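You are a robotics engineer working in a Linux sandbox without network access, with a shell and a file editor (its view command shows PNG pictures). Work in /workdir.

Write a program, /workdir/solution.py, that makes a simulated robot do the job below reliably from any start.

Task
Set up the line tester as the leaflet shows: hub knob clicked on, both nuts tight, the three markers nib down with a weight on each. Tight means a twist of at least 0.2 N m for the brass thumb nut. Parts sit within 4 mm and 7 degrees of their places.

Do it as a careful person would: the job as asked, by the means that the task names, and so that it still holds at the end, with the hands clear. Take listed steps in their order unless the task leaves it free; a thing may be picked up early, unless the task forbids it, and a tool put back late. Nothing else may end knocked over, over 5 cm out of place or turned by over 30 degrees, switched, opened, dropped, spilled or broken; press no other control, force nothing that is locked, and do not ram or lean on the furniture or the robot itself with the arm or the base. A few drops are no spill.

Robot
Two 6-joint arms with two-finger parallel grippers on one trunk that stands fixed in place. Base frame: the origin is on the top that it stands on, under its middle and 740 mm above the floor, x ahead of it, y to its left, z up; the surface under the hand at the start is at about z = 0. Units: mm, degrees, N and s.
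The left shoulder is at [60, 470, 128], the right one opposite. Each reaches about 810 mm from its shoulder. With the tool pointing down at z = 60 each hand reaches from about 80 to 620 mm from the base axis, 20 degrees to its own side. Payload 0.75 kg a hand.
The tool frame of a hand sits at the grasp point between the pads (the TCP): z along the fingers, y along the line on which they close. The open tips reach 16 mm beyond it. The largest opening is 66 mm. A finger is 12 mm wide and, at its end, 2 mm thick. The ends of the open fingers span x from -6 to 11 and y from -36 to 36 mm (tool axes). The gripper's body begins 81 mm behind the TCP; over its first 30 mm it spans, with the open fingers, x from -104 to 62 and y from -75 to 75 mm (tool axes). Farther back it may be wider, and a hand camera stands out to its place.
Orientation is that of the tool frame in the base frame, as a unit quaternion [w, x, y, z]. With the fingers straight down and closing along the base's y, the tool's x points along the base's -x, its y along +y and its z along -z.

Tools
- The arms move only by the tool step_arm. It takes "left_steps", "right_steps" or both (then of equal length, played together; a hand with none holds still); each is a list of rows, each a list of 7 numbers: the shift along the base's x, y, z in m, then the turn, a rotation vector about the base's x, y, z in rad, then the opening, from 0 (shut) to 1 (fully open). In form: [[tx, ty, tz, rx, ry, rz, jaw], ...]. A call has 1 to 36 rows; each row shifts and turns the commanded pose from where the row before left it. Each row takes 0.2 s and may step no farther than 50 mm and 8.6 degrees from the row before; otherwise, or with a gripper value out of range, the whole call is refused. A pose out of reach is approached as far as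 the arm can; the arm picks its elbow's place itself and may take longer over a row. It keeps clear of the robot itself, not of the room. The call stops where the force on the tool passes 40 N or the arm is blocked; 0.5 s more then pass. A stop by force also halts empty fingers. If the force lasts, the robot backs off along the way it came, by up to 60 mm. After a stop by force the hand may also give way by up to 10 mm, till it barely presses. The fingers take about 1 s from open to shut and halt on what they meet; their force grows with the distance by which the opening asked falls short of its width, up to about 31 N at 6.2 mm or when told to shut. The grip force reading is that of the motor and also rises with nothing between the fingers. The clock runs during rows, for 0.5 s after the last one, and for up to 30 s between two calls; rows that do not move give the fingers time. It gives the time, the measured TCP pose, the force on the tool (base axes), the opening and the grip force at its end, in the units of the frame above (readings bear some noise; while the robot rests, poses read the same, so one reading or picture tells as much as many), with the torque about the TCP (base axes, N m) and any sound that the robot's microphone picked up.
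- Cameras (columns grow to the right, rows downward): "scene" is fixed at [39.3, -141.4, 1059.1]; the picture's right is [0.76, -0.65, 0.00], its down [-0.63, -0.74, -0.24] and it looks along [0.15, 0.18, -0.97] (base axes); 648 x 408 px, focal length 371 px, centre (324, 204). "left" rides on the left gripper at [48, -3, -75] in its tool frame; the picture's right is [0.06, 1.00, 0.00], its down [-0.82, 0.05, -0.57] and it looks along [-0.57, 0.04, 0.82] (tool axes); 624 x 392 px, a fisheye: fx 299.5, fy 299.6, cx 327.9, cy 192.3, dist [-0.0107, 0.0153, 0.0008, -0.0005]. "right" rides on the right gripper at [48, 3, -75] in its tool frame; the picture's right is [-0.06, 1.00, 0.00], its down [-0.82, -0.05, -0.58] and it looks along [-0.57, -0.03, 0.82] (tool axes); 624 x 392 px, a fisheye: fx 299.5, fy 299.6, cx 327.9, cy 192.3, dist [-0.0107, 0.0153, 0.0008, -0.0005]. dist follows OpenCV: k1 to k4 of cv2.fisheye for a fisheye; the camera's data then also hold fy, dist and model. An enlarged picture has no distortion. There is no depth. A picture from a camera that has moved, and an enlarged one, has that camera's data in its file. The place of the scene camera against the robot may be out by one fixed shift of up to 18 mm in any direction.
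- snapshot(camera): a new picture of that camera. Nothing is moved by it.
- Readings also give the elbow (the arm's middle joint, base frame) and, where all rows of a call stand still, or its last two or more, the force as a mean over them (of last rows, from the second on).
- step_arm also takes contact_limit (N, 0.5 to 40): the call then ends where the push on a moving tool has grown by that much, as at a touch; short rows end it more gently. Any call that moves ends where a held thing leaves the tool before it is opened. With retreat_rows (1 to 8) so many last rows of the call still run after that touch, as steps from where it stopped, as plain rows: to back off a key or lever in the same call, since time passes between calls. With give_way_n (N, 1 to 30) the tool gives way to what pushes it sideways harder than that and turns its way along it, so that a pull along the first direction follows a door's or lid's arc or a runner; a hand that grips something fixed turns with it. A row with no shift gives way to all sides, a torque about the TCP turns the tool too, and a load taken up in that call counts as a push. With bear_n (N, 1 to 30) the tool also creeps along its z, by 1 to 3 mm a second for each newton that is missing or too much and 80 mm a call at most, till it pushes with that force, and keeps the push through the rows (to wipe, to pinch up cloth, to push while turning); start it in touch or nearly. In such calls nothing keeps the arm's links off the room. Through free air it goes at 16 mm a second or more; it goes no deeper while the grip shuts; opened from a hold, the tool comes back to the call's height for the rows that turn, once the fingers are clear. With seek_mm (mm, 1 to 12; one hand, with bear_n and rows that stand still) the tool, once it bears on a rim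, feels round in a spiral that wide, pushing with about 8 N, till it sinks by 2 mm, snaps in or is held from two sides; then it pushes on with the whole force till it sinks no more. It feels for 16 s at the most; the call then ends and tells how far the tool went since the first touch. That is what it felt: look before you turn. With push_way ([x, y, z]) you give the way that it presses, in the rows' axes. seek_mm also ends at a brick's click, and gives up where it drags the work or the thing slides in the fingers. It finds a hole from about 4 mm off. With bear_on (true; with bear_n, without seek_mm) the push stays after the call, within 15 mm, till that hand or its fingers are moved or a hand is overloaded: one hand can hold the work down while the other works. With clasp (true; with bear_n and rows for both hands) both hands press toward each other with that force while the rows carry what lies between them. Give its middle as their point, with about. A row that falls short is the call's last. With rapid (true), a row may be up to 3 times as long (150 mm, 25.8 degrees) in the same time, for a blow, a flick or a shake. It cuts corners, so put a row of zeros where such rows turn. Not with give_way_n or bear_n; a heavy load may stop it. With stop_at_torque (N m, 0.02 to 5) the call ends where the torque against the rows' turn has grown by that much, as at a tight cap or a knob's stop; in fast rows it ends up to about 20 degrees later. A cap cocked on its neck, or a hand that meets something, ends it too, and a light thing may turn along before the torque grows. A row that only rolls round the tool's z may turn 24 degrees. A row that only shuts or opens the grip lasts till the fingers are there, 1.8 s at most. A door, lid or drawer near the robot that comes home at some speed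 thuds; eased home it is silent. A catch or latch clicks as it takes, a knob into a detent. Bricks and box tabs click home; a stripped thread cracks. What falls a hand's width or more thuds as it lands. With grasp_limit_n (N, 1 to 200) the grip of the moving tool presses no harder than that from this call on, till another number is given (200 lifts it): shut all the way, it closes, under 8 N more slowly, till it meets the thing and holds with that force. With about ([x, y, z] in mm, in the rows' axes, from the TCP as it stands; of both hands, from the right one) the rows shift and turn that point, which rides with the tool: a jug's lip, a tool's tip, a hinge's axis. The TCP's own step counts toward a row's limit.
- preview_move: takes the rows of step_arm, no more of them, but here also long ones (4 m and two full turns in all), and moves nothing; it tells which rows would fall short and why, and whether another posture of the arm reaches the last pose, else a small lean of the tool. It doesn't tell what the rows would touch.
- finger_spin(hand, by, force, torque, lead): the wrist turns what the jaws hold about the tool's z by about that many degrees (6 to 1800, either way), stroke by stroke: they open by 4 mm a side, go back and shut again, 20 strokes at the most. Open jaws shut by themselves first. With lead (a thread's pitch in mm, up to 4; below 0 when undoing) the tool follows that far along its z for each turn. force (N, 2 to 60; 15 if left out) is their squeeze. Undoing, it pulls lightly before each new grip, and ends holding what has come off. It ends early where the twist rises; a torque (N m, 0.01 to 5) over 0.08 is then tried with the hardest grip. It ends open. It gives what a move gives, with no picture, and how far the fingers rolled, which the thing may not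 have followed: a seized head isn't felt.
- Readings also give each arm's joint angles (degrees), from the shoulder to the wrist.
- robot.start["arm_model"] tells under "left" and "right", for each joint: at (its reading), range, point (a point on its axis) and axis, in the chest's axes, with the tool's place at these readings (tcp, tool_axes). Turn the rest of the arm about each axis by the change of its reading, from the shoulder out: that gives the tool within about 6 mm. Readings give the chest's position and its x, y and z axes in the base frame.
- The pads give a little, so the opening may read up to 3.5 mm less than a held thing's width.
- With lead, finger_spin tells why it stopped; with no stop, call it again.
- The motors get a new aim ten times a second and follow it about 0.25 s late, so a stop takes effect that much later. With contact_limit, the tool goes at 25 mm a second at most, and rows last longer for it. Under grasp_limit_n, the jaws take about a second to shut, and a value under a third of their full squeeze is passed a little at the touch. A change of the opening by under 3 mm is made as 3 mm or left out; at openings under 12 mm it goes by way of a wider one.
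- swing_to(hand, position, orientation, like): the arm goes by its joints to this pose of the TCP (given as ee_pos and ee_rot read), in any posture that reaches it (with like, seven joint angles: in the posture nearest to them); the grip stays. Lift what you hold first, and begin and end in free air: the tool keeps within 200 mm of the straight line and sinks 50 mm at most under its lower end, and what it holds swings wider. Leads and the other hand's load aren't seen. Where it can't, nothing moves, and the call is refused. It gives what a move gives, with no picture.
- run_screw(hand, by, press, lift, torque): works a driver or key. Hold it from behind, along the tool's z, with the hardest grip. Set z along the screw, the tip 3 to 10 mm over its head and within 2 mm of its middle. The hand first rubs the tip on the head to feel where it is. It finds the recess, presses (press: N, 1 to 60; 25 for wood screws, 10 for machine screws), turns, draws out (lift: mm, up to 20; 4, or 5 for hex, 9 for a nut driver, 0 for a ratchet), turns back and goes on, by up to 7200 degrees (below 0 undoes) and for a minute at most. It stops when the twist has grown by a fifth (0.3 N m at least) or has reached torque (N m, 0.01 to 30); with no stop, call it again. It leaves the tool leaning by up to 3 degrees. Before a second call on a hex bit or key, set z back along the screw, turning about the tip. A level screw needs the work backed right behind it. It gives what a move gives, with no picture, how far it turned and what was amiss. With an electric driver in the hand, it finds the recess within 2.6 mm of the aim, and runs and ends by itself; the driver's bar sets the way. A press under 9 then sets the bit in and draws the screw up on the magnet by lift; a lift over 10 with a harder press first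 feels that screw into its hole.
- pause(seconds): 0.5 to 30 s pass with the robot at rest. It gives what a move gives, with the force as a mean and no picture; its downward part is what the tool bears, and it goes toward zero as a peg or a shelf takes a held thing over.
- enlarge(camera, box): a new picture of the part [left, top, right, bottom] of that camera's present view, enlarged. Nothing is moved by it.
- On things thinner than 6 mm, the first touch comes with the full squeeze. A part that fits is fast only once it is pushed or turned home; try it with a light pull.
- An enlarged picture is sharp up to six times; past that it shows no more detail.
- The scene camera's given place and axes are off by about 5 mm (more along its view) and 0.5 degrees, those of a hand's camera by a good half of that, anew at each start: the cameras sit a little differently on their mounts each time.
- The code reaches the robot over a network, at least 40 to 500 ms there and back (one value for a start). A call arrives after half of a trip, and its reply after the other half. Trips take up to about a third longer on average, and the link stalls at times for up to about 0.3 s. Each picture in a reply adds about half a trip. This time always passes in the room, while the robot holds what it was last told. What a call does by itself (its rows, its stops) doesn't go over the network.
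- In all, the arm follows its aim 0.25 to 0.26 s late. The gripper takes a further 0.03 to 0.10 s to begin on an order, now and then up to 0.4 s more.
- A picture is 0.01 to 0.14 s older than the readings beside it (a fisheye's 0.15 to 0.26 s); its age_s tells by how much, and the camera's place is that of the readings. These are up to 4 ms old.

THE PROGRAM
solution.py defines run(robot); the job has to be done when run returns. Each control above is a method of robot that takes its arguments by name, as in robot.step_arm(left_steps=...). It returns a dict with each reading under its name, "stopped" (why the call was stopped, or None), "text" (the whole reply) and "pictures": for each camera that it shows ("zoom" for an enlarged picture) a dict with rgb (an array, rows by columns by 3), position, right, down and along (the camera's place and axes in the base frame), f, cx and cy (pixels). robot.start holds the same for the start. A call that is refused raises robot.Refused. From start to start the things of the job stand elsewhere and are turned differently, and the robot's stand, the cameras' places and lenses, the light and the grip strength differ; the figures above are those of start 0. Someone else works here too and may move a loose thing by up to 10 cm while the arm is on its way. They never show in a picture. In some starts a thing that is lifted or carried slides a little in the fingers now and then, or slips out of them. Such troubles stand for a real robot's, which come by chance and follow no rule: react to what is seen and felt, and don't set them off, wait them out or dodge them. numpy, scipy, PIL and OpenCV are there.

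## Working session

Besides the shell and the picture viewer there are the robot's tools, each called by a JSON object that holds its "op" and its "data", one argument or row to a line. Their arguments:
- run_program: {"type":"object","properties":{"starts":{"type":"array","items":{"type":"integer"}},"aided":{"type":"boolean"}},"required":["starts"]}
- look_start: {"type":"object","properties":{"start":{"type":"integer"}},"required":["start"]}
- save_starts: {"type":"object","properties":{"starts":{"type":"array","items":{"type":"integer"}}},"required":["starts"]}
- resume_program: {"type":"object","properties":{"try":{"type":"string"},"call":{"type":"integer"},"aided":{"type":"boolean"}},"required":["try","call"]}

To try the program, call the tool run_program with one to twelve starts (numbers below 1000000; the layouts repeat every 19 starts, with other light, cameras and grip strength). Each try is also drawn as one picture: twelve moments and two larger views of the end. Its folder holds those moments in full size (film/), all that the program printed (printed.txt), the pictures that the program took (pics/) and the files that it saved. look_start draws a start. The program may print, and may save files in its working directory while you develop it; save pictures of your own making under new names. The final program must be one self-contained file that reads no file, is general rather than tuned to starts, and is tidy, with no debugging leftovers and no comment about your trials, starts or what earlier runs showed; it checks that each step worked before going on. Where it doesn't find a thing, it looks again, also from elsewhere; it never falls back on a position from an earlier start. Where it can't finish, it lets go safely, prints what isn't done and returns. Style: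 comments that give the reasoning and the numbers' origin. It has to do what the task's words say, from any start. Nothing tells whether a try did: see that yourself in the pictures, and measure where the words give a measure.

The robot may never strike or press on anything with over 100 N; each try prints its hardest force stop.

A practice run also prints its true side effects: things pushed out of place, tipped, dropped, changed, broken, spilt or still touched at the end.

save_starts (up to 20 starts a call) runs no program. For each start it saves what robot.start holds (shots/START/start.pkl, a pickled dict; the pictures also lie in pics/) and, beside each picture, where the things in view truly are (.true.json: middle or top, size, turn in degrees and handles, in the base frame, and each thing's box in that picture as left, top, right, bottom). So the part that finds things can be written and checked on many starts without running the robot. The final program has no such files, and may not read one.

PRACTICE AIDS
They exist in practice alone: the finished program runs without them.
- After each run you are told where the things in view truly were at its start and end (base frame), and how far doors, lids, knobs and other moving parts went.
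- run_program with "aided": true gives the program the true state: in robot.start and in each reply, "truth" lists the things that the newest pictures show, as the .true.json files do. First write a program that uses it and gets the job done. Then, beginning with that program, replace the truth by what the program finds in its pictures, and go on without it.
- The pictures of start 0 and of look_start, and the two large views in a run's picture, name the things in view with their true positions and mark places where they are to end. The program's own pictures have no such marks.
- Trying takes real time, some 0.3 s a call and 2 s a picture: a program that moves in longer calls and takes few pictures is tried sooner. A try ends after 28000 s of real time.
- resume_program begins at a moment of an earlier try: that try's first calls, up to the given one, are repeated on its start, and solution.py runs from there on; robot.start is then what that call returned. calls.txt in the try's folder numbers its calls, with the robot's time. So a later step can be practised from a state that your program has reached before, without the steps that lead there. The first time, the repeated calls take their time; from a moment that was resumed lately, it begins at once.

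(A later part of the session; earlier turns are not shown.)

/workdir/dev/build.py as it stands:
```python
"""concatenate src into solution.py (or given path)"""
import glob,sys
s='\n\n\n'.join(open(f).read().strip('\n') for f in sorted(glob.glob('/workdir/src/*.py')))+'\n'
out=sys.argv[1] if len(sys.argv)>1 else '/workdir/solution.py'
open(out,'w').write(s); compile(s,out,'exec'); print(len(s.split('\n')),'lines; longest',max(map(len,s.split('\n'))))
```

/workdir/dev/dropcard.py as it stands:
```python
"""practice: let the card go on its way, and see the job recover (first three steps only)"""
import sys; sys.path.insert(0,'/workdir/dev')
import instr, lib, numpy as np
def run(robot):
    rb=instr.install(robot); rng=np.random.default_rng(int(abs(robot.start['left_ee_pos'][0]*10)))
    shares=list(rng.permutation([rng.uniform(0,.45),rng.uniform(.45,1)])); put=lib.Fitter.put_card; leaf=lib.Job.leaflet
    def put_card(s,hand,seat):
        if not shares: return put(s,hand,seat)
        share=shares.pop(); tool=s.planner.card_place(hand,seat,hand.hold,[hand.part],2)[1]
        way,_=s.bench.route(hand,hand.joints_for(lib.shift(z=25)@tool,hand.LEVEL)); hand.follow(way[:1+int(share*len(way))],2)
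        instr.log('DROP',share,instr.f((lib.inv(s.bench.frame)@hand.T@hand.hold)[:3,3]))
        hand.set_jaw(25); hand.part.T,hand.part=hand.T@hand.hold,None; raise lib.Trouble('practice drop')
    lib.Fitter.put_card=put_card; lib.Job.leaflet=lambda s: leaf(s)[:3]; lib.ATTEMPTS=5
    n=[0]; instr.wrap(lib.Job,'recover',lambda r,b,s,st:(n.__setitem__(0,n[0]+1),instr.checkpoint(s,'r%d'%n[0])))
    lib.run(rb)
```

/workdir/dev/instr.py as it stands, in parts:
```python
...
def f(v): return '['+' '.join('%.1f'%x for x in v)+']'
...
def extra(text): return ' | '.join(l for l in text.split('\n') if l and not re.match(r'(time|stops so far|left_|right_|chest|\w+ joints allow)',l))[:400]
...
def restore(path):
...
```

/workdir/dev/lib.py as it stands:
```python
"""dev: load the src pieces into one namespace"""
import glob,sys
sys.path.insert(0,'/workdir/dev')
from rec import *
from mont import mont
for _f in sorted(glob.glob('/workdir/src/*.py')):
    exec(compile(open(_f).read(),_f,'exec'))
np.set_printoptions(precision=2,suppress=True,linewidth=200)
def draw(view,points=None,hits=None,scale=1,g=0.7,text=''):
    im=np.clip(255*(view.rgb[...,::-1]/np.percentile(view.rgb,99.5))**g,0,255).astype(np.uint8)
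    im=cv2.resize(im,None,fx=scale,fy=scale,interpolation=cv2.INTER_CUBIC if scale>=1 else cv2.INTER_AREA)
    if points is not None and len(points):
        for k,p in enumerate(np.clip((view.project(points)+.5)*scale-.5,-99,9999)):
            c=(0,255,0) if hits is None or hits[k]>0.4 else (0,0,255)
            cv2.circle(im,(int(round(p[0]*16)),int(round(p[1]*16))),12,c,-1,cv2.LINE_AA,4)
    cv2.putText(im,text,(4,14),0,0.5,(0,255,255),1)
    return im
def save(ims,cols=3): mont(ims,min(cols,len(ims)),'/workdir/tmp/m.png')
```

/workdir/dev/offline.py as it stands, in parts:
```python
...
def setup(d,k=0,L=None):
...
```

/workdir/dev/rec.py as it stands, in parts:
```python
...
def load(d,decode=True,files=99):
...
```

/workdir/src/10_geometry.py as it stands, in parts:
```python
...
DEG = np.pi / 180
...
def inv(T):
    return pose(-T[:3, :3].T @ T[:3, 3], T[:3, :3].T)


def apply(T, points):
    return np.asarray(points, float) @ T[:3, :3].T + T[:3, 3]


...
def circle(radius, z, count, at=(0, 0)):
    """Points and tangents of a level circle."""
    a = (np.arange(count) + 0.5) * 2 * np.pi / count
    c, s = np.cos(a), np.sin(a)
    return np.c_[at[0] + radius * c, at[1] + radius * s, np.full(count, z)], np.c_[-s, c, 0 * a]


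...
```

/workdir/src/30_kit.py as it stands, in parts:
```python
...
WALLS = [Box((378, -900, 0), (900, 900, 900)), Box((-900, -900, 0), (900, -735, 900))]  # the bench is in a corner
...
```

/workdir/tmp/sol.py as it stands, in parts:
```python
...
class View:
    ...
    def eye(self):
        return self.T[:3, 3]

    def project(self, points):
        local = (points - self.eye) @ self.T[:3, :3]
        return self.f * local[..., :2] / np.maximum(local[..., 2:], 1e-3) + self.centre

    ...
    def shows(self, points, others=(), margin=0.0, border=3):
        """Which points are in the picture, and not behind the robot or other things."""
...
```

{"op": "run_program", "data": {
  "starts": [45,32,42,0],
  "aided": true
}}

```text
start 45: the program ran to its end; ended at 1274 s after 616 calls; force stops 0; side effects: none; picture: runs/036_start45/film.png
truly, at the start (base frame, mm): 
truly, at the end (base frame, mm): 
Trouble: practice drop.
Trouble: practice drop.
Trouble: no way to take the card.
Trouble: no way to take the card.
Trouble: no way to take the card.
Giving up: 5 attempts have failed.
Not done: card.

start 32: the program ran to its end; ended at 888 s after 492 calls; force stops 0; side effects: none; picture: runs/036_start32/film.png
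truly, at the start (base frame, mm): bearing ring middle [420.0, -399.0, 13.0], turned 133.0 degrees; black turntable middle [398.0, 265.0, 24.0], turned -173.0 degrees; round test card middle [409.0, -300.0, 40.0], turned -90.0 degrees; spacer sleeve middle [280.0, -423.0, 29.0], turned 79.0 degrees; spacer sleeve middle [291.0, -197.0, 38.0], turned 92.0 degrees; yellow bridge middle [209.0, -30.0, 25.0], turned -90.0 degrees; guide bush middle [211.0, -405.0, 23.0], turned -179.0 degrees; black sample marker middle [268.0, 245.0, 82.0], turned -90.0 degrees; steel weight middle [211.0, 305.0, 20.0], turned -90.0 degrees; guide bush middle [203.0, -202.0, 23.0], turned 61.0 degrees; blue sample marker middle [268.0, 185.0, 82.0], turned -90.0 degrees; steel weight middle [211.0, 245.0, 20.0], turned -90.0 degrees; guide bush middle [324.0, -367.0, 23.0], turned -25.0 degrees; red sample marker middle [268.0, 305.0, 82.0], turned -90.0 degrees; steel weight middle [211.0, 185.0, 20.0], turned -90.0 degrees; red hub knob middle [261.0, -338.0, 21.0], turned 21.0 degrees
truly, at the end (base frame, mm): black turntable middle [359.0, -30.0, 44.0], turned 6.0 degrees; round test card middle [359.0, -29.0, 38.0], turned -117.0 degrees; spacer sleeve middle [280.0, -423.0, 29.0], turned 79.0 degrees; spacer sleeve middle [291.0, -197.0, 38.0], turned 92.0 degrees; yellow bridge middle [209.0, -30.0, 25.0], turned -90.0 degrees; guide bush middle [211.0, -405.0, 23.0], turned -178.0 degrees; black sample marker middle [268.0, 245.0, 82.0], turned -90.0 degrees; steel weight middle [211.0, 305.0, 20.0], turned -90.0 degrees; guide bush middle [203.0, -202.0, 23.0], turned 61.0 degrees; blue sample marker middle [268.0, 185.0, 82.0], turned -90.0 degrees; steel weight middle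 [211.0, 245.0, 20.0], turned -90.0 degrees; guide bush middle [324.0, -367.0, 23.0], turned -25.0 degrees; red sample marker middle [268.0, 305.0, 82.0], turned -90.0 degrees; steel weight middle [211.0, 185.0, 20.0], turned -90.0 degrees; red hub knob middle [261.0, -338.0, 21.0], turned 21.0 degrees; brass thumb nut middle [263.0, -244.0, 17.0], turned 72.0 degrees
Trouble: practice drop.
Trouble: practice drop.
The line tester is set up.

start 42: the program ran to its end; ended at 2175 s after 1046 calls; force stops 0; side effects: board eraser was pushed out of place; picture: runs/036_start42/film.png
truly, at the start (base frame, mm): bearing ring middle [324.0, -126.0, 13.0], turned 124.0 degrees; black turntable middle [398.0, 427.0, 24.0], turned 169.0 degrees; round test card middle [409.0, -200.0, 40.0], turned -90.0 degrees; spacer sleeve middle [292.0, 228.0, 38.0], turned -5.0 degrees; spacer sleeve middle [448.0, -91.0, 38.0], turned 150.0 degrees; yellow bridge middle [209.0, 70.0, 25.0], turned -90.0 degrees; guide bush middle [199.0, -226.0, 23.0], turned 124.0 degrees; black sample marker middle [268.0, 345.0, 82.0], turned -90.0 degrees; steel weight middle [199.0, 416.0, 20.0], turned 77.0 degrees; guide bush middle [216.0, -130.0, 23.0], turned 22.0 degrees; blue sample marker middle [268.0, 286.0, 82.0], turned -90.0 degrees; steel weight middle [204.0, 277.0, 20.0], turned 98.0 degrees; guide bush middle [300.0, -380.0, 14.0], turned 124.0 degrees; red sample marker middle [268.0, 405.0, 82.0], turned -90.0 degrees; steel weight middle [313.0, 270.0, 20.0], turned 17.0 degrees; red hub knob middle [196.0, -288.0, 21.0], turned -122.0 degrees
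truly, at the end (base frame, mm): bearing ring middle [359.0, 70.0, 25.0], turned -174.0 degrees; black turntable middle [359.0, 70.0, 44.0], turned 109.0 degrees; round test card middle [518.0, -85.0, 27.0], turned -101.0 degrees; spacer sleeve middle [292.0, 228.0, 38.0], turned -5.0 degrees; spacer sleeve middle [487.0, -84.0, 19.0], turned 98.0 degrees; yellow bridge middle [209.0, 70.0, 25.0], turned -90.0 degrees; guide bush middle [199.0, -226.0, 23.0], turned 124.0 degrees; black sample marker middle [268.0, 345.0, 82.0], turned -90.0 degrees; steel weight middle [199.0, 416.0, 20.0], turned 77.0 degrees; guide bush middle [216.0, -130.0, 23.0], turned 22.0 degrees; blue sample marker middle [268.0, 286.0, 82.0], turned -90.0 degrees; steel weight middle [204.0, 277.0, 20.0], turned 98.0 degrees; guide bush middle [300.0, -380.0, 14.0], turned 124.0 degrees; red sample marker middle [268.0, 405.0, 82.0], turned -90.0 degrees; steel weight middle [313.0, 270.0, 20.0], turned 17.0 degrees; red hub knob middle [196.0, -288.0, 21.0], turned -122.0 degrees
Trouble: practice drop.
Trouble: no card is to be seen.
Trouble: the right arm stopped: stopped in row 13 (right hand): the arm was blocked (upper arm on something outside); the commanded pose is now the measured one.
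Trouble: no card is to be seen.
Trouble: no card is to be seen.
Giving up: 5 attempts have failed.
Not done: card.

start 0: the program ran to its end; ended at 1117 s after 475 calls; force stops 0; side effects: none; picture: runs/036_start0/film.png
truly, at the start (base frame, mm): bearing ring middle [334.0, -381.0, 13.0], turned -11.0 degrees; black turntable middle [401.0, 240.0, 24.0], turned -90.0 degrees; round test card middle [409.0, -300.0, 40.0], turned -90.0 degrees; spacer sleeve middle [273.0, 135.0, 38.0], turned 64.0 degrees; spacer sleeve middle [396.0, -194.0, 38.0], turned -177.0 degrees; yellow bridge middle [209.0, -30.0, 25.0], turned -90.0 degrees; guide bush middle [265.0, -323.0, 23.0], turned 3.0 degrees; black sample marker middle [268.0, 245.0, 82.0], turned -90.0 degrees; steel weight middle [203.0, 284.0, 20.0], turned -105.0 degrees; guide bush middle [302.0, -216.0, 23.0], turned 174.0 degrees; blue sample marker middle [268.0, 186.0, 82.0], turned -90.0 degrees; steel weight middle [151.0, 343.0, 12.0], turned -88.0 degrees; guide bush middle [242.0, -267.0, 23.0], turned -123.0 degrees; red sample marker middle [268.0, 305.0, 82.0], turned -90.0 degrees; steel weight middle [260.0, 362.0, 13.0], turned 178.0 degrees; red hub knob middle [224.0, -372.0, 21.0], turned -117.0 degrees
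truly, at the end (base frame, mm): bearing ring middle [359.0, -30.0, 25.0], turned 5.0 degrees; black turntable middle [359.0, -30.0, 44.0], turned 31.0 degrees; round test card middle [360.0, -30.0, 38.0], turned -93.0 degrees; spacer sleeve middle [273.0, 135.0, 38.0], turned 64.0 degrees; spacer sleeve middle [396.0, -194.0, 38.0], turned -177.0 degrees; yellow bridge middle [209.0, -30.0, 25.0], turned -90.0 degrees; guide bush middle [265.0, -323.0, 23.0], turned 3.0 degrees; black sample marker middle [268.0, 245.0, 82.0], turned -90.0 degrees; steel weight middle [203.0, 284.0, 20.0], turned -105.0 degrees; guide bush middle [302.0, -216.0, 23.0], turned 174.0 degrees; blue sample marker middle [268.0, 186.0, 82.0], turned -90.0 degrees; steel weight middle [151.0, 343.0, 12.0], turned -88.0 degrees; guide bush middle [242.0, -267.0, 23.0], turned -123.0 degrees; red sample marker middle [268.0, 305.0, 82.0], turned -90.0 degrees; steel weight middle [260.0, 362.0, 13.0], turned 178.0 degrees; red hub knob middle [224.0, -372.0, 21.0], turned -117.0 degrees
Trouble: practice drop.
Trouble: practice drop.
The line tester is set up.
```

```bash
cd /workdir; dev/py dev/build.py
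for s in 45 42 32 0; do echo == $s; grep -E "DROP|TROUBLE|card|TEXT|missing" runs/036_start$s/trace.txt | grep -v -E "watch|STEP" | sed -E 's/PARTS.*\|/PARTS/' | cut -c1-170 | head -42; done
```

```text
2391 lines; longest 120
== 45
 102  190  PARTS missing []
 173  347    measure 0.87/163 moved [0.7 4.2 -0.7] card rig[51.0 -265.8 39.8] t0.2
 179  369  DROP 0.5428385073338317 [54.7 -70.2 167.3]
 180  372  TROUBLE practice drop
 263  481   inspect card [84,-96,29] t14 e78
 266  495    found 5 card [85,-96,29] t15 e71; card [85,-96,29] t15 e71; card [85,-96,29] t15 e71; card [85,-98,31] t15 e33
 278  544  PARTS missing []
 284  556    measure 0.83/161 moved [-0.6 2.4 1.0] card rig[84.0 -93.9 29.6] t14.4
 290  576  DROP 0.20207495706037124 [86.6 -85.8 123.5]
 291  579  TROUBLE practice drop
 378  685   inspect card [86,-127,25] t11 e92
 388  708    found 3 card [85,-126,24] t11 e109; card [85,-126,24] t11 e108; card [85,-126,24] t11 e108
 400  756  PARTS missing []
 400  757  TROUBLE no way to take the card
 480  855   inspect card [86,-127,25] t11 e65
 490  879    found 3 card [85,-126,24] t11 e105; card [85,-126,23] t11 e88; card [85,-125,14] t8 e-3
 512  955  PARTS missing []
 512  956  TROUBLE no way to take the card
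 592 1056   inspect card [86,-127,25] t11 e64
 602 1082    found 1 card [85,-126,24] t11 e105
 614 1130  PARTS missing []
 614 1131  TROUBLE no way to take the card
 614 1131  TROUBLE 5 attempts have failed
== 42
  91  159  PARTS missing []
 144  306    measure 0.85/158 moved [-2.4 2.7 -1.0] card rig[47.7 -267.1 39.7] t0.1 (err[-2.3 2.9 -0.3] true t0)
 150  327  DROP 0.3563580294579755 [48.8 -122.2 200.6]
 151  330  TROUBLE practice drop
 235  466   inspect card [49,-122,202] t18 e0
 273  557  PARTS missing ['card']
 370  687   inspect card [49,-122,202] t18 e0
 379  709  PARTS missing ['card']
 379  709  TROUBLE no card is to be seen
 391  727    confirm False -96 card rig[4.5 -1.3 40.5] t4.3
 492  904  PARTS missing ['card']
 520  940     TEXT step_arm the right upper arm leant on something, up to 29 N
 525  945     TEXT step_arm the right upper arm leant on something, up to 37 N | hardest press of base, trunk or arm so far: 35 N | stopped in row 13 (right hand): the ar
 525  945  TROUBLE the right arm stopped: stopped in row 13 (right hand): the arm was blocked (upper arm on something outside); the commanded pose is now the measured one
 526  945     TEXT swing_to hardest press of base, trunk or arm so far: 35 N
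 527  948     TEXT step_arm hardest press of base, trunk or arm so far: 35 N
 529  952     TEXT step_arm hardest press of base, trunk or arm so far: 35 N
 532  957     TEXT step_arm hardest press of base, trunk or arm so far: 35 N
 533  958     TEXT step_arm hardest press of base, trunk or arm so far: 35 N
 536  963     TEXT step_arm hardest press of base, trunk or arm so far: 35 N
 538  964    confirm False -94 card rig[5.9 -4.5 40.5] t1.7
 539  967     TEXT step_arm hardest press of base, trunk or arm so far: 35 N
 540  971     TEXT step_arm hardest press of base, trunk or arm so far: 35 N
 545  975     TEXT step_arm hardest press of base, trunk or arm so far: 35 N
 550  979     TEXT step_arm hardest press of base, trunk or arm so far: 35 N
 555  984     TEXT step_arm hardest press of base, trunk or arm so far: 35 N
 560  989     TEXT step_arm hardest press of base, trunk or arm so far: 35 N
 565  993     TEXT step_arm hardest press of base, trunk or arm so far: 35 N
 570  999     TEXT step_arm hardest press of base, trunk or arm so far: 35 N
 571 1000     TEXT step_arm hardest press of base, trunk or arm so far: 35 N
 576 1005     TEXT step_arm hardest press of base, trunk or arm so far: 35 N
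 577 1008     TEXT step_arm hardest press of base, trunk or arm so far: 35 N
 582 1013     TEXT step_arm hardest press of base, trunk or arm so far: 35 N
 587 1017     TEXT step_arm hardest press of base, trunk or arm so far: 35 N
 592 1022     TEXT step_arm hardest press of base, trunk or arm so far: 35 N
 597 1027     TEXT step_arm hardest press of base, trunk or arm so far: 35 N
 602 1033     TEXT step_arm hardest press of base, trunk or arm so far: 35 N
 607 1038     TEXT step_arm hardest press of base, trunk or arm so far: 35 N
 612 1044     TEXT step_arm hardest press of base, trunk or arm so far: 35 N
 618 1102     TEXT step_arm hardest press of base, trunk or arm so far: 35 N
 621 1108     TEXT step_arm hardest press of base, trunk or arm so far: 35 N
 624 1113     TEXT step_arm hardest press of base, trunk or arm so far: 35 N
== 32
  90  129  PARTS missing []
 147  273    measure 0.87/150 moved [-0.3 0.7 0.1] card rig[49.8 -269.6 40.3] t0.1 (err[-0.2 0.4 0.3] true t0)
 153  290  DROP 0.13036720675966418 [52.9 -266.0 134.2]
 154  294  TROUBLE practice drop
 240  408   inspect card [50,-219,34] t18 e114
 249  431    found 6 card [50,-219,33] t18 e118; card [50,-219,33] t18 e118; card [50,-219,33] t18 e118; card [50,-219,33] t18 e117
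 249  450  PARTS missing []
 255  469    measure 0.90/172 moved [-2.2 1.1 -0.1] card rig[47.7 -217.7 33.2] t17.8 (err[-2.3 1.3 0.2] true t18)
 261  492  DROP 0.7486225049931066 [1.4 1.6 230.7]
 262  494     TEXT step_arm heard: thud
 262  494  TROUBLE practice drop
 277  515    confirm False -41 card rig[0.9 0.3 31.0] t6.3 (err[-12.1 35.3 -20.0] true t16)
 355  621  PARTS missing ['card']
 449  739   inspect card [15,-35,47] t15 e74
 459  763    found 4 card [14,-35,51] t17 e109; card [13,-35,51] t17 e106; card [13,-35,51] t17 e106; card [14,-35,51] t17 e105
 459  763  PARTS missing []
 466  777    measure 0.86/172 moved [-1.3 -2.7 -0.8] card rig[12.2 -37.3 50.7] t16.3 (err[-0.8 -2.3 -0.3] true t16)
 484  819    sunk True card rig[0.3 1.2 46.1] t5.6 (err[0.3 0.2 0.1] true t6)
 486  826    measure 1.00/145 moved [0.3 0.5 0.0] card rig[0.3 0.5 38.0] t0.1 (err[0.3 -0.5 0.0] true t0)
 486  826  MOUNTED card
== 0
 114  219  PARTS missing []
 173  366    measure 0.82/158 moved [0.6 -0.7 1.0] card rig[50.6 -268.7 39.9] t0.5 (err[0.6 1.3 -0.1] true t0)
 180  392  DROP 0.8367602156673462 [5.4 6.5 172.0]
 181  396  TROUBLE practice drop
 197  421    confirm False -97 card rig[-0.5 0.8 34.6] t2.7 (err[51.5 41.8 -8.4] true t16)
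 277  536   inspect card [-52,-40,42] t16 e73
 287  561    found 2 card [-52,-40,43] t16 e95; card [-52,-40,43] t16 e94
 310  631  PARTS missing []
 316  645    measure 0.83/188 moved [-0.9 -0.3 1.3] card rig[-52.8 -40.5 44.6] t16.2 (err[-0.8 0.5 1.6] true t16)
 323  666  DROP 0.03993127694690057 [-47.0 -38.3 77.6]
 324  670  TROUBLE practice drop
 408  782   inspect card [-52,-40,43] t16 e76
 418  806    found 2 card [-52,-40,44] t16 e95; card [-52,-40,44] t16 e94
 441  876  PARTS missing []
 447  890    measure 0.82/185 moved [-0.6 -0.1 0.9] card rig[-52.7 -40.3 44.7] t16.1 (err[-0.7 0.7 1.7] true t16)
 467  955    sunk True card rig[0.1 0.7 46.0] t5.5 (err[0.1 -0.3 0.0] true t6)
 469  963    measure 1.00/145 moved [0.7 -0.2 0.3] card rig[0.7 -0.2 38.3] t0.1 (err[-0.3 -0.2 0.3] true t0)
 469  963  MOUNTED card
```

```bash
cd /workdir && python3 - <<'E'
import cv2,numpy as np
a=[cv2.imread(f'runs/036_start{s}/film.png')[600:] for s in (45,42)]
cv2.imwrite('tmp/m.png',np.clip(255*(np.vstack(a)/200.)**.7,0,255).astype(np.uint8))
E
cat dev/calls.py
```

```text
"""calls.py RUN side call... : brief replies"""
import sys; sys.path.insert(0,'/workdir/dev')
from instr import *
d=glob.glob('/workdir/runs/'+sys.argv[1])[0]; calls=[e for e in load(d,False) if e[0]!='note']; s=sys.argv[2]
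for a in sys.argv[3:]:
  for c in (range(int(a.split('-')[0]),int(a.split('-')[-1])+1)):
    n,k,r,dt=calls[c]
    print(c,n,{a:b for a,b in k.items() if 'steps' not in a and a not in('hand','like','position','orientation','box')},r['time'],f(r[s+'_ee_pos']),'q',f(np.delete(r[s+'_joint angles'],2)),'w',r[s+'_grip_width'],'F',f(r[s+'_wrist_force']),r[s+'_ft_torque'],extra(r['text'])[:200] if n!='enlarge' else '')
```

View /workdir/tmp/m.png

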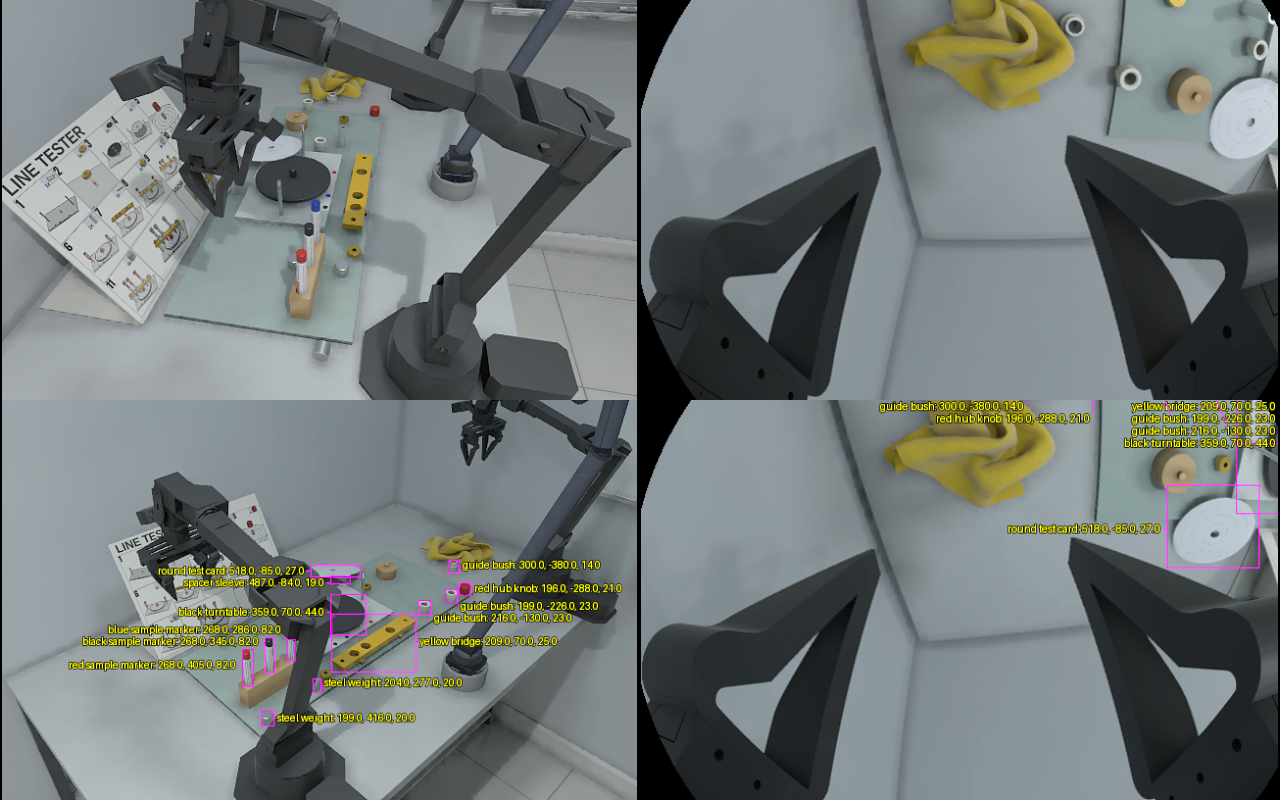

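```bash
cd /workdir && grep -l "leant" runs/*/trace.txt; grep -h "leant" runs/*/trace.txt | cut -c1-150; cat > tmp/q.py <<'E'
from instr import *
n=0
for e in load('/workdir/runs/036_start42',False):
    if e[0]=='note':
        if 505<n<528 and e[1]=='ctl': print('   wanted',n,f(e[2][1]/DEG),'q',f(e[2][4]/DEG))
    else:
        n+=1
        if 505<n<528 and e[0]!='enlarge': print(n,e[0],len(e[1].get('right_steps',[])),e[2]['right_elbow'],e[2]['right_ee_pos'],extra(e[2]['text'])[:80])
job=restore('/workdir/runs/036_start42/ck_r1.pkl'); print(job.bench.frame[:3,3],job.bench.hands[0].calibration.state[:9]/DEG,job.bench.hands[0].calibration.state[9:14])
E
dev/py tmp/q.py
```

```text
runs/036_start42/trace.txt
 520  940     TEXT step_arm the right upper arm leant on something, up to 29 N
 525  945     TEXT step_arm the right upper arm leant on something, up to 37 N | hardest press of base, trunk or arm so far: 35 N | stopped in row 13 
510 step_arm 28 [246.9, -436.1, 367.0] [507.4, -388.5, 277.7] 
   wanted 510 [10.4 27.0 41.9 0.4 115.2 -3.2] q [10.2 27.2 41.5 0.4 115.6 -3.1]
515 step_arm 36 [-87.0, -453.8, 396.1] [192.4, -493.5, 277.8] 
516 step_arm 3 [-87.0, -453.8, 396.1] [192.4, -493.5, 277.8] 
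   wanted 516 [-5.5 -39.9 114.4 -2.7 107.8 -79.6] q [-6.1 -40.1 114.4 -2.8 107.7 -80.1]
521 step_arm 17 [-180.9, -490.0, 315.1] [84.3, -392.3, 252.9] the right upper arm leant on something, up to 29 N
   wanted 521 [9.8 -65.2 129.7 23.8 111.5 -76.2] q [5.5 -63.6 129.3 24.0 112.3 -76.9]
526 step_arm 29 [-117.8, -545.0, 366.0] [119.0, -381.8, 268.7] the right upper arm leant on something, up to 37 N | hardest press of base, trun
527 swing_to 0 [-118.1, -544.1, 366.0] [119.3, -381.9, 268.7] hardest press of base, trunk or arm so far: 35 N
[347.05  56.64   0.  ] [-0.18 -0.17  0.14 -0.09 -1.    3.73  0.11 -0.16 -0.01] [ -1.15   0.07 -18.16 -11.35   1.41]
```

```bash
cd /workdir && python3 - <<'E'
import cv2,numpy as np,glob
by={}
for f in sorted(glob.glob('runs/0[123]*/film.png')):
    s=int(f.split('start')[1].split('/')[0]); by[s%19]=f
ims=[]
for k in range(19):
    im=cv2.imread(by[k])[600:,640:]; im=np.clip(255*(im/150.)**.8,0,255).astype(np.uint8); im=cv2.resize(im,(380,238),interpolation=cv2.INTER_AREA); cv2.putText(im,'%d %s'%(k,by[k][5:16]),(4,230),0,.6,(0,255,255),2); ims.append(im)
ims.append(0*im)
cv2.imwrite('tmp/m.png',np.vstack([np.hstack(ims[k:k+4]) for k in range(0,20,4)]))
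E
```

```text
(no output)
```

View /workdir/tmp/m.png

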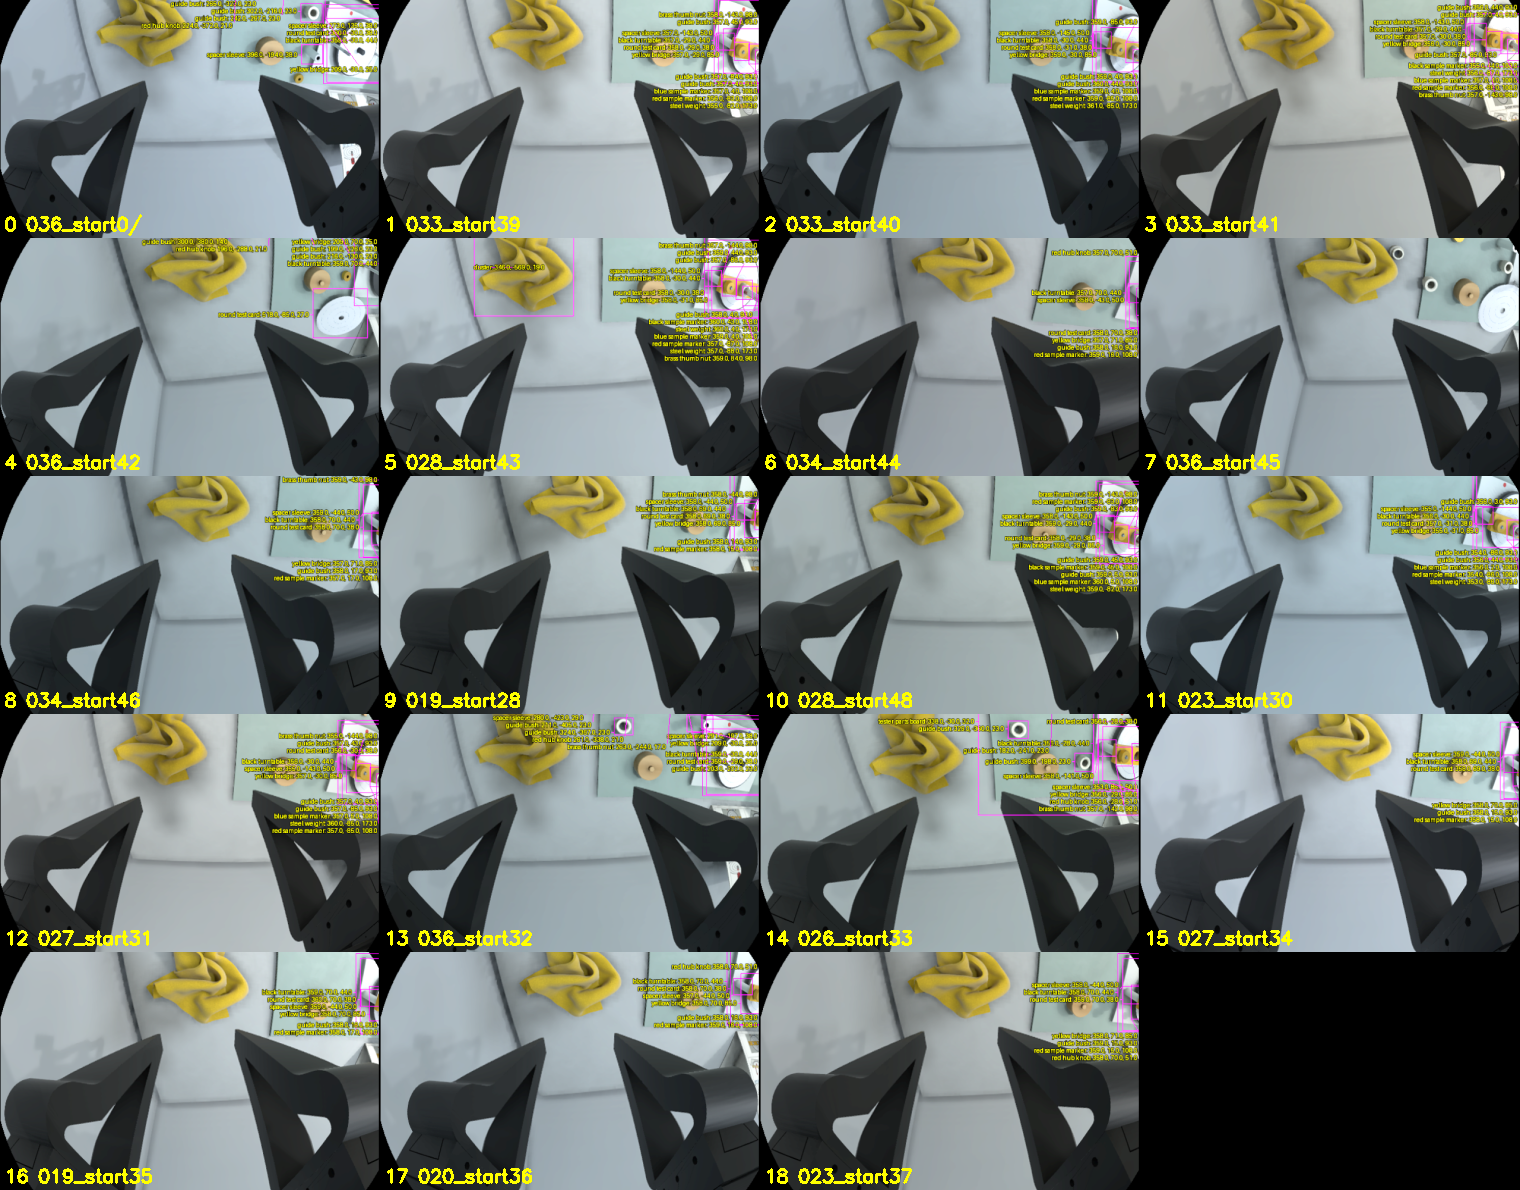

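```bash
cd /workdir && cat dev/offline.py dev/rec.py; cat src/20_vision.py | sed -n 1,110p
```

```text
"""setup(dir,k): bench + views of the k-th logged search"""
import sys; sys.path.insert(0,'/workdir/dev')
from lib import *
import time,types,instr
def setup(d,k=0,L=None):
    L=L or load(d,False,99 if k else 2); calls=[e for e in L if e[0]!='note']
    st=dict(calls[0][2]); st['pictures']={c:dec(p) for c,p in st['pictures'].items()}
    B=Bench(types.SimpleNamespace(start=st)); instr.G['bench']=B
    frame,vs,near,parts=[e[2] for e in L if e[0]=='note' and e[1]=='survey'][k]
    B.frame=frame; B.landmarks=[BOARD.at(frame),PLATE.at(frame)]; B.holders=[b.at(frame) for b in HOLDERS+KEEP_OFF]
    for n,T,m in parts: B.parts.append(instr.NAMES[n].at(T)); B.parts[-1].mounted=m
    views=[]; truth={}
    for call,T,scr in vs:
        v=View(dec(calls[call][2]['pictures']['zoom'])); v.T=T; v.call=call; v.screens=[(LINK if abs(sz-LINK.size)<1e-6 else gripper(66)).at(t) for sz,t in scr]; views.append(v)
        for t in calls[call][2].get('truth') or []: truth[(t['name'],tuple(t['centre']))]=t
    B.near=near
    return B,views,truth
def crop(v,part,others=(),scale=2,r=90):
    p,t=visible_edges(v,[part],others,5,.7); h=Fit([(v,p,t)],any_way(.001,.0001),v.eye,.8).hits if len(p) else None
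    im=draw(v,p,h,scale); c=(v.project(part.centre)*scale).astype(int); r=int(r*scale); im=np.pad(im,((r,r),(r,r),(0,0)))
    return im[c[1]:c[1]+2*r,c[0]:c[0]+2*r]
"""dev only: records every call and reply into log.pkl (stream of pickles)"""
import pickle, time, cv2, numpy as np
class Rec:
    def __init__(s, robot):
        s._r=robot; s.Refused=robot.Refused; s.start=robot.start; s._f=open('log.pkl','wb'); s.n=0; s._k=0
        s._put('start',{},robot.start,0)
    def _put(s,name,k,r,dt):
        if isinstance(r,dict):
            r=dict(r); r['pictures']={c:{**p,'rgb':cv2.imencode('.png',np.ascontiguousarray(p['rgb']),[cv2.IMWRITE_PNG_COMPRESSION,1])[1]} for c,p in r.get('pictures',{}).items()}
        if s._f.tell()>30e6: s._k+=1; s._f=open('log.pkl.%02d'%s._k,'wb')
        pickle.dump((name,k,r,dt),s._f); s._f.flush()
    def note(s,tag,obj):
        pickle.dump(('note',tag,obj,0),s._f); s._f.flush()
    def __getattr__(s,name):
        fn=getattr(s._r,name)
        def f(**k):
            t=time.time()
            try: r=fn(**k)
            except s.Refused as e:
                s.n+=1; s._put(name,k,'REFUSED '+str(e),0); raise
            s.n+=1; s._put(name,k,r,time.time()-t); return r
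        return f
def load(d,decode=True,files=99):
    out=[]
    import glob
    for fn in sorted(glob.glob(d+'/log.pkl*'))[:files]:
      with open(fn,'rb') as f:
        while True:
            try: e=pickle.load(f)
            except (EOFError,pickle.UnpicklingError): break
            if decode and e[0]!='note' and isinstance(e[2],dict):
                for p in e[2]['pictures'].values(): p['rgb']=cv2.imdecode(p['rgb'],1)
            out.append(e)
    return out
def dec(p):
    return p if p['rgb'].ndim==3 else {**p,'rgb':cv2.imdecode(p['rgb'],1)}
def last(k=1):
    import glob
    return sorted(glob.glob('/workdir/runs/*'))[-k]
def rundir(n):
    import glob
    return glob.glob('/workdir/runs/%03d_*'%int(n))[0]
# ---------------------------------------------------------------------------
# Seeing: the known shapes are laid over the edges in a picture.
# ---------------------------------------------------------------------------

class View:
    """An enlarged (undistorted) picture and the pose of the camera that took it."""

    def __init__(self, picture):
        self.rgb = np.ascontiguousarray(picture['rgb'])
        # The square root evens out the contrast of dark and bright things.
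        roots = np.float32(np.sqrt(np.arange(256) / max(np.percentile(self.rgb[::3, ::3], 70), 10)) * 100)
        self.tone = cv2.GaussianBlur(roots[self.rgb], (0, 0), 0.6)
        axes = np.c_[picture['right'], picture['down'], picture['along']]
        self.T = pose(picture['position'], rot(rotvec(axes)))
        self.f = picture['f']
        self.centre = np.array([picture['cx'], picture['cy']]) - 0.5
        self.size = np.array(self.rgb.shape[1::-1])
        self.grain = max(0.12, float(np.median(np.abs(self.tone[:, 2:] - self.tone[:, :-2]))) / 2)
        self.screens = []  # parts of the robot that are in this picture
        self.explained = np.zeros(self.rgb.shape[:2], np.uint8)  # pixels that a search leaves aside

    @property
    def eye(self):
        return self.T[:3, 3]

    def project(self, points):
        local = (points - self.eye) @ self.T[:3, :3]
        return self.f * local[..., :2] / np.maximum(local[..., 2:], 1e-3) + self.centre

    def inside(self, pixels, border=3):
        return np.all((pixels > border) & (pixels < self.size - 1 - border), axis=-1)

    def shows(self, points, others=(), margin=0.0, border=3):
        """Which points are in the picture, and not behind the robot or other things."""
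        shown = self.inside(self.project(points), border)
        for body in [*self.screens, *others]:
            index = np.flatnonzero(shown)
            rays, middle = unit(points[index] - self.eye), body.centre - self.eye
            index = index[np.linalg.norm(np.cross(rays, middle), axis=1) < body.size + margin]
            if len(index):
                shown[index] = ~body.hides(points[index], self.eye, margin)
        return shown

    def explain(self, bodies):
        """Sets aside the outlines of known things, so that a search does not take them for a part's."""
        self.explained[:] = 0
        for body in [*self.screens, *bodies]:
            for hull in (solid.hulls[0] for solid in body.solids):
                for corners in (apply(body.T, hull), apply(body.T, hull[hull[:, 2] == hull[:, 2].max()])):
                    depth = (corners - self.eye) @ self.T[:3, 2]
                    if depth.min() > 5:
                        outline = cv2.convexHull(self.project(corners).round().astype(np.int32))
                        cv2.polylines(self.explained, [outline], True, 1, int(min(2 * self.f / depth.mean(), 12)) + 1)

    def normals(self, points, tangents):
        pixels = self.project(points)
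        along = unit(self.project(points + 0.1 * tangents) - pixels)
        return pixels, along[..., ::-1] * [1, -1]

    def colour(self, points):
        """The name of the colour at these points. The bench is near grey, which takes out the cast."""
        neutral = np.median(self.rgb[::4, ::4], axis=(0, 1))
        red, green, blue = np.median(sample(self.rgb, self.project(points)[None])[0], axis=0) / neutral + 0.05
        if red > 1.7 * green:
            return 'red'
        return 'yellow' if red > 1.5 * blue else 'blue' if blue > 1.5 * red else 'grey'

    def contrast(self, pixels, normals, reach):
        """Strength of the colour step across each edge, at each pixel up to reach from it."""
        across = np.arange(-reach - 1, reach + 2)[None, :, None] * normals[:, None]
        along = (normals[:, ::-1] * [1, -1])[:, None]
        tone = sum(sample(self.tone, pixels[:, None] + across + k * along) for k in (-2, -1, 0, 1, 2)) / 5
        return np.sqrt(np.mean((tone[:, 2:] - tone[:, :-2]) ** 2, axis=2)) / 2

    def edges_near(self, pixels, normals, reach):
        """Offsets (pixels) of the steps across each edge, and how sure each is (0 to 1)."""
        step = self.contrast(pixels, normals, reach + 3)
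        before, here, after = step[:, 2:-4], step[:, 3:-3], step[:, 4:-2]
        peak = (here > before) & (here >= after)
        offset = np.arange(-reach, reach + 1) + np.clip(
            0.5 * (after - before) / (2 * here - before - after + 1e-6), -0.5, 0.5)
        # A true edge is sharp; shadows and shading fall off over more than three pixels.
        sharp = np.maximum(here - 0.8 * np.minimum(step[:, :-6], step[:, 6:]) - self.grain, 0)
        peak &= sample(self.explained, pixels[:, None] + offset[..., None] * normals[:, None]) == 0
        return offset, peak * sharp ** 2 / (sharp ** 2 + (0.35 + self.grain) ** 2)


def sample(image, pixels):
    pixels = np.clip(pixels, -9, 9999).astype(np.float32)
    return cv2.remap(image, pixels[..., 0], pixels[..., 1], cv2.INTER_LINEAR, borderMode=cv2.BORDER_REPLICATE)


def visible_edges(view, bodies, others=(), spacing=7, margin=0.0):
    points, tangents = [np.zeros((0, 3))], [np.zeros((0, 3))]
    for body in bodies:
        p, t = body.edges(view.eye, spacing / view.f)
        shown = view.shows(p, [b for b in (*bodies, *others) if b is not body], margin)
        points.append(p[shown])
        tangents.append(t[shown])
    points, tangents = np.vstack(points), np.vstack(tangents)
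    new = view.explained[tuple(view.project(points).round().astype(int).T[::-1])] == 0
    return points[new], tangents[new]


class Fit:
    """The rigid motion that lays edges onto pictures.

    sights: (view, points, tangents) for each picture. freedom: one row (shift, turn about the
    point) for each way in which they may move, as long as the expected error. slack: the mm by
    which the pictures may disagree among themselves. Every step near an edge draws on it,
```

```bash
cd /workdir && cat > tmp/o.py <<'E'
from offline import *
d='/workdir/runs/036_start42'; L=load(d,False)
S=[(k,len(e[2][1])) for k,e in enumerate([e for e in L if e[0]=='note' and e[1]=='survey'])]; print(S)
ims=[]
for k,n in S:
    if n<20: continue
    B,views,_=setup(d,k,L)
    for v in views:
        P=apply(B.frame,[(x,-690,0) for x in range(-450,380,20)]); s=v.shows(P,B.furniture[1:],border=60).sum()
        if s>5:
            im=draw(v,text='%d eye %s'%(v.call,apply(inv(B.frame),v.eye).round()))
            for y,c in ((-650,(0,255,0)),(-675,(0,255,255)),(-700,(0,0,255))):
                for p in v.project(apply(B.frame,[(x,y,0) for x in range(-450,380,25)])): cv2.circle(im,tuple(np.clip(p,-9,999).astype(int).tolist()),2,c,-1)
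            ims.append((s+(v.size[1]>500)*10-abs(v.eye[1]+600)/40*(v.size[1]>500),v.size[1]>500,np.pad(im,((0,624-im.shape[0]),(0,648-im.shape[1]),(0,0)))))
ims.sort(key=lambda e:-e[0]); save([cv2.resize(e[2],None,fx=.75,fy=.75,interpolation=cv2.INTER_AREA) for e in [e for e in ims if e[1]][:5]+[e for e in ims if not e[1]][:1]],3)
E
dev/py tmp/o.py
```

```text
[(0, 46), (1, 46), (2, 3), (3, 3), (4, 1), (5, 46), (6, 3), (7, 60), (8, 3), (9, 60), (10, 46), (11, 3), (12, 3), (13, 46), (14, 46), (15, 3), (16, 3), (17, 46), (18, 3), (19, 3), (20, 3), (21, 3), (22, 60), (23, 3), (24, 60), (25, 46), (26, 3), (27, 46), (28, 3), (29, 46), (30, 3), (31, 3), (32, 60), (33, 3), (34, 60), (35, 3), (36, 3)]
```

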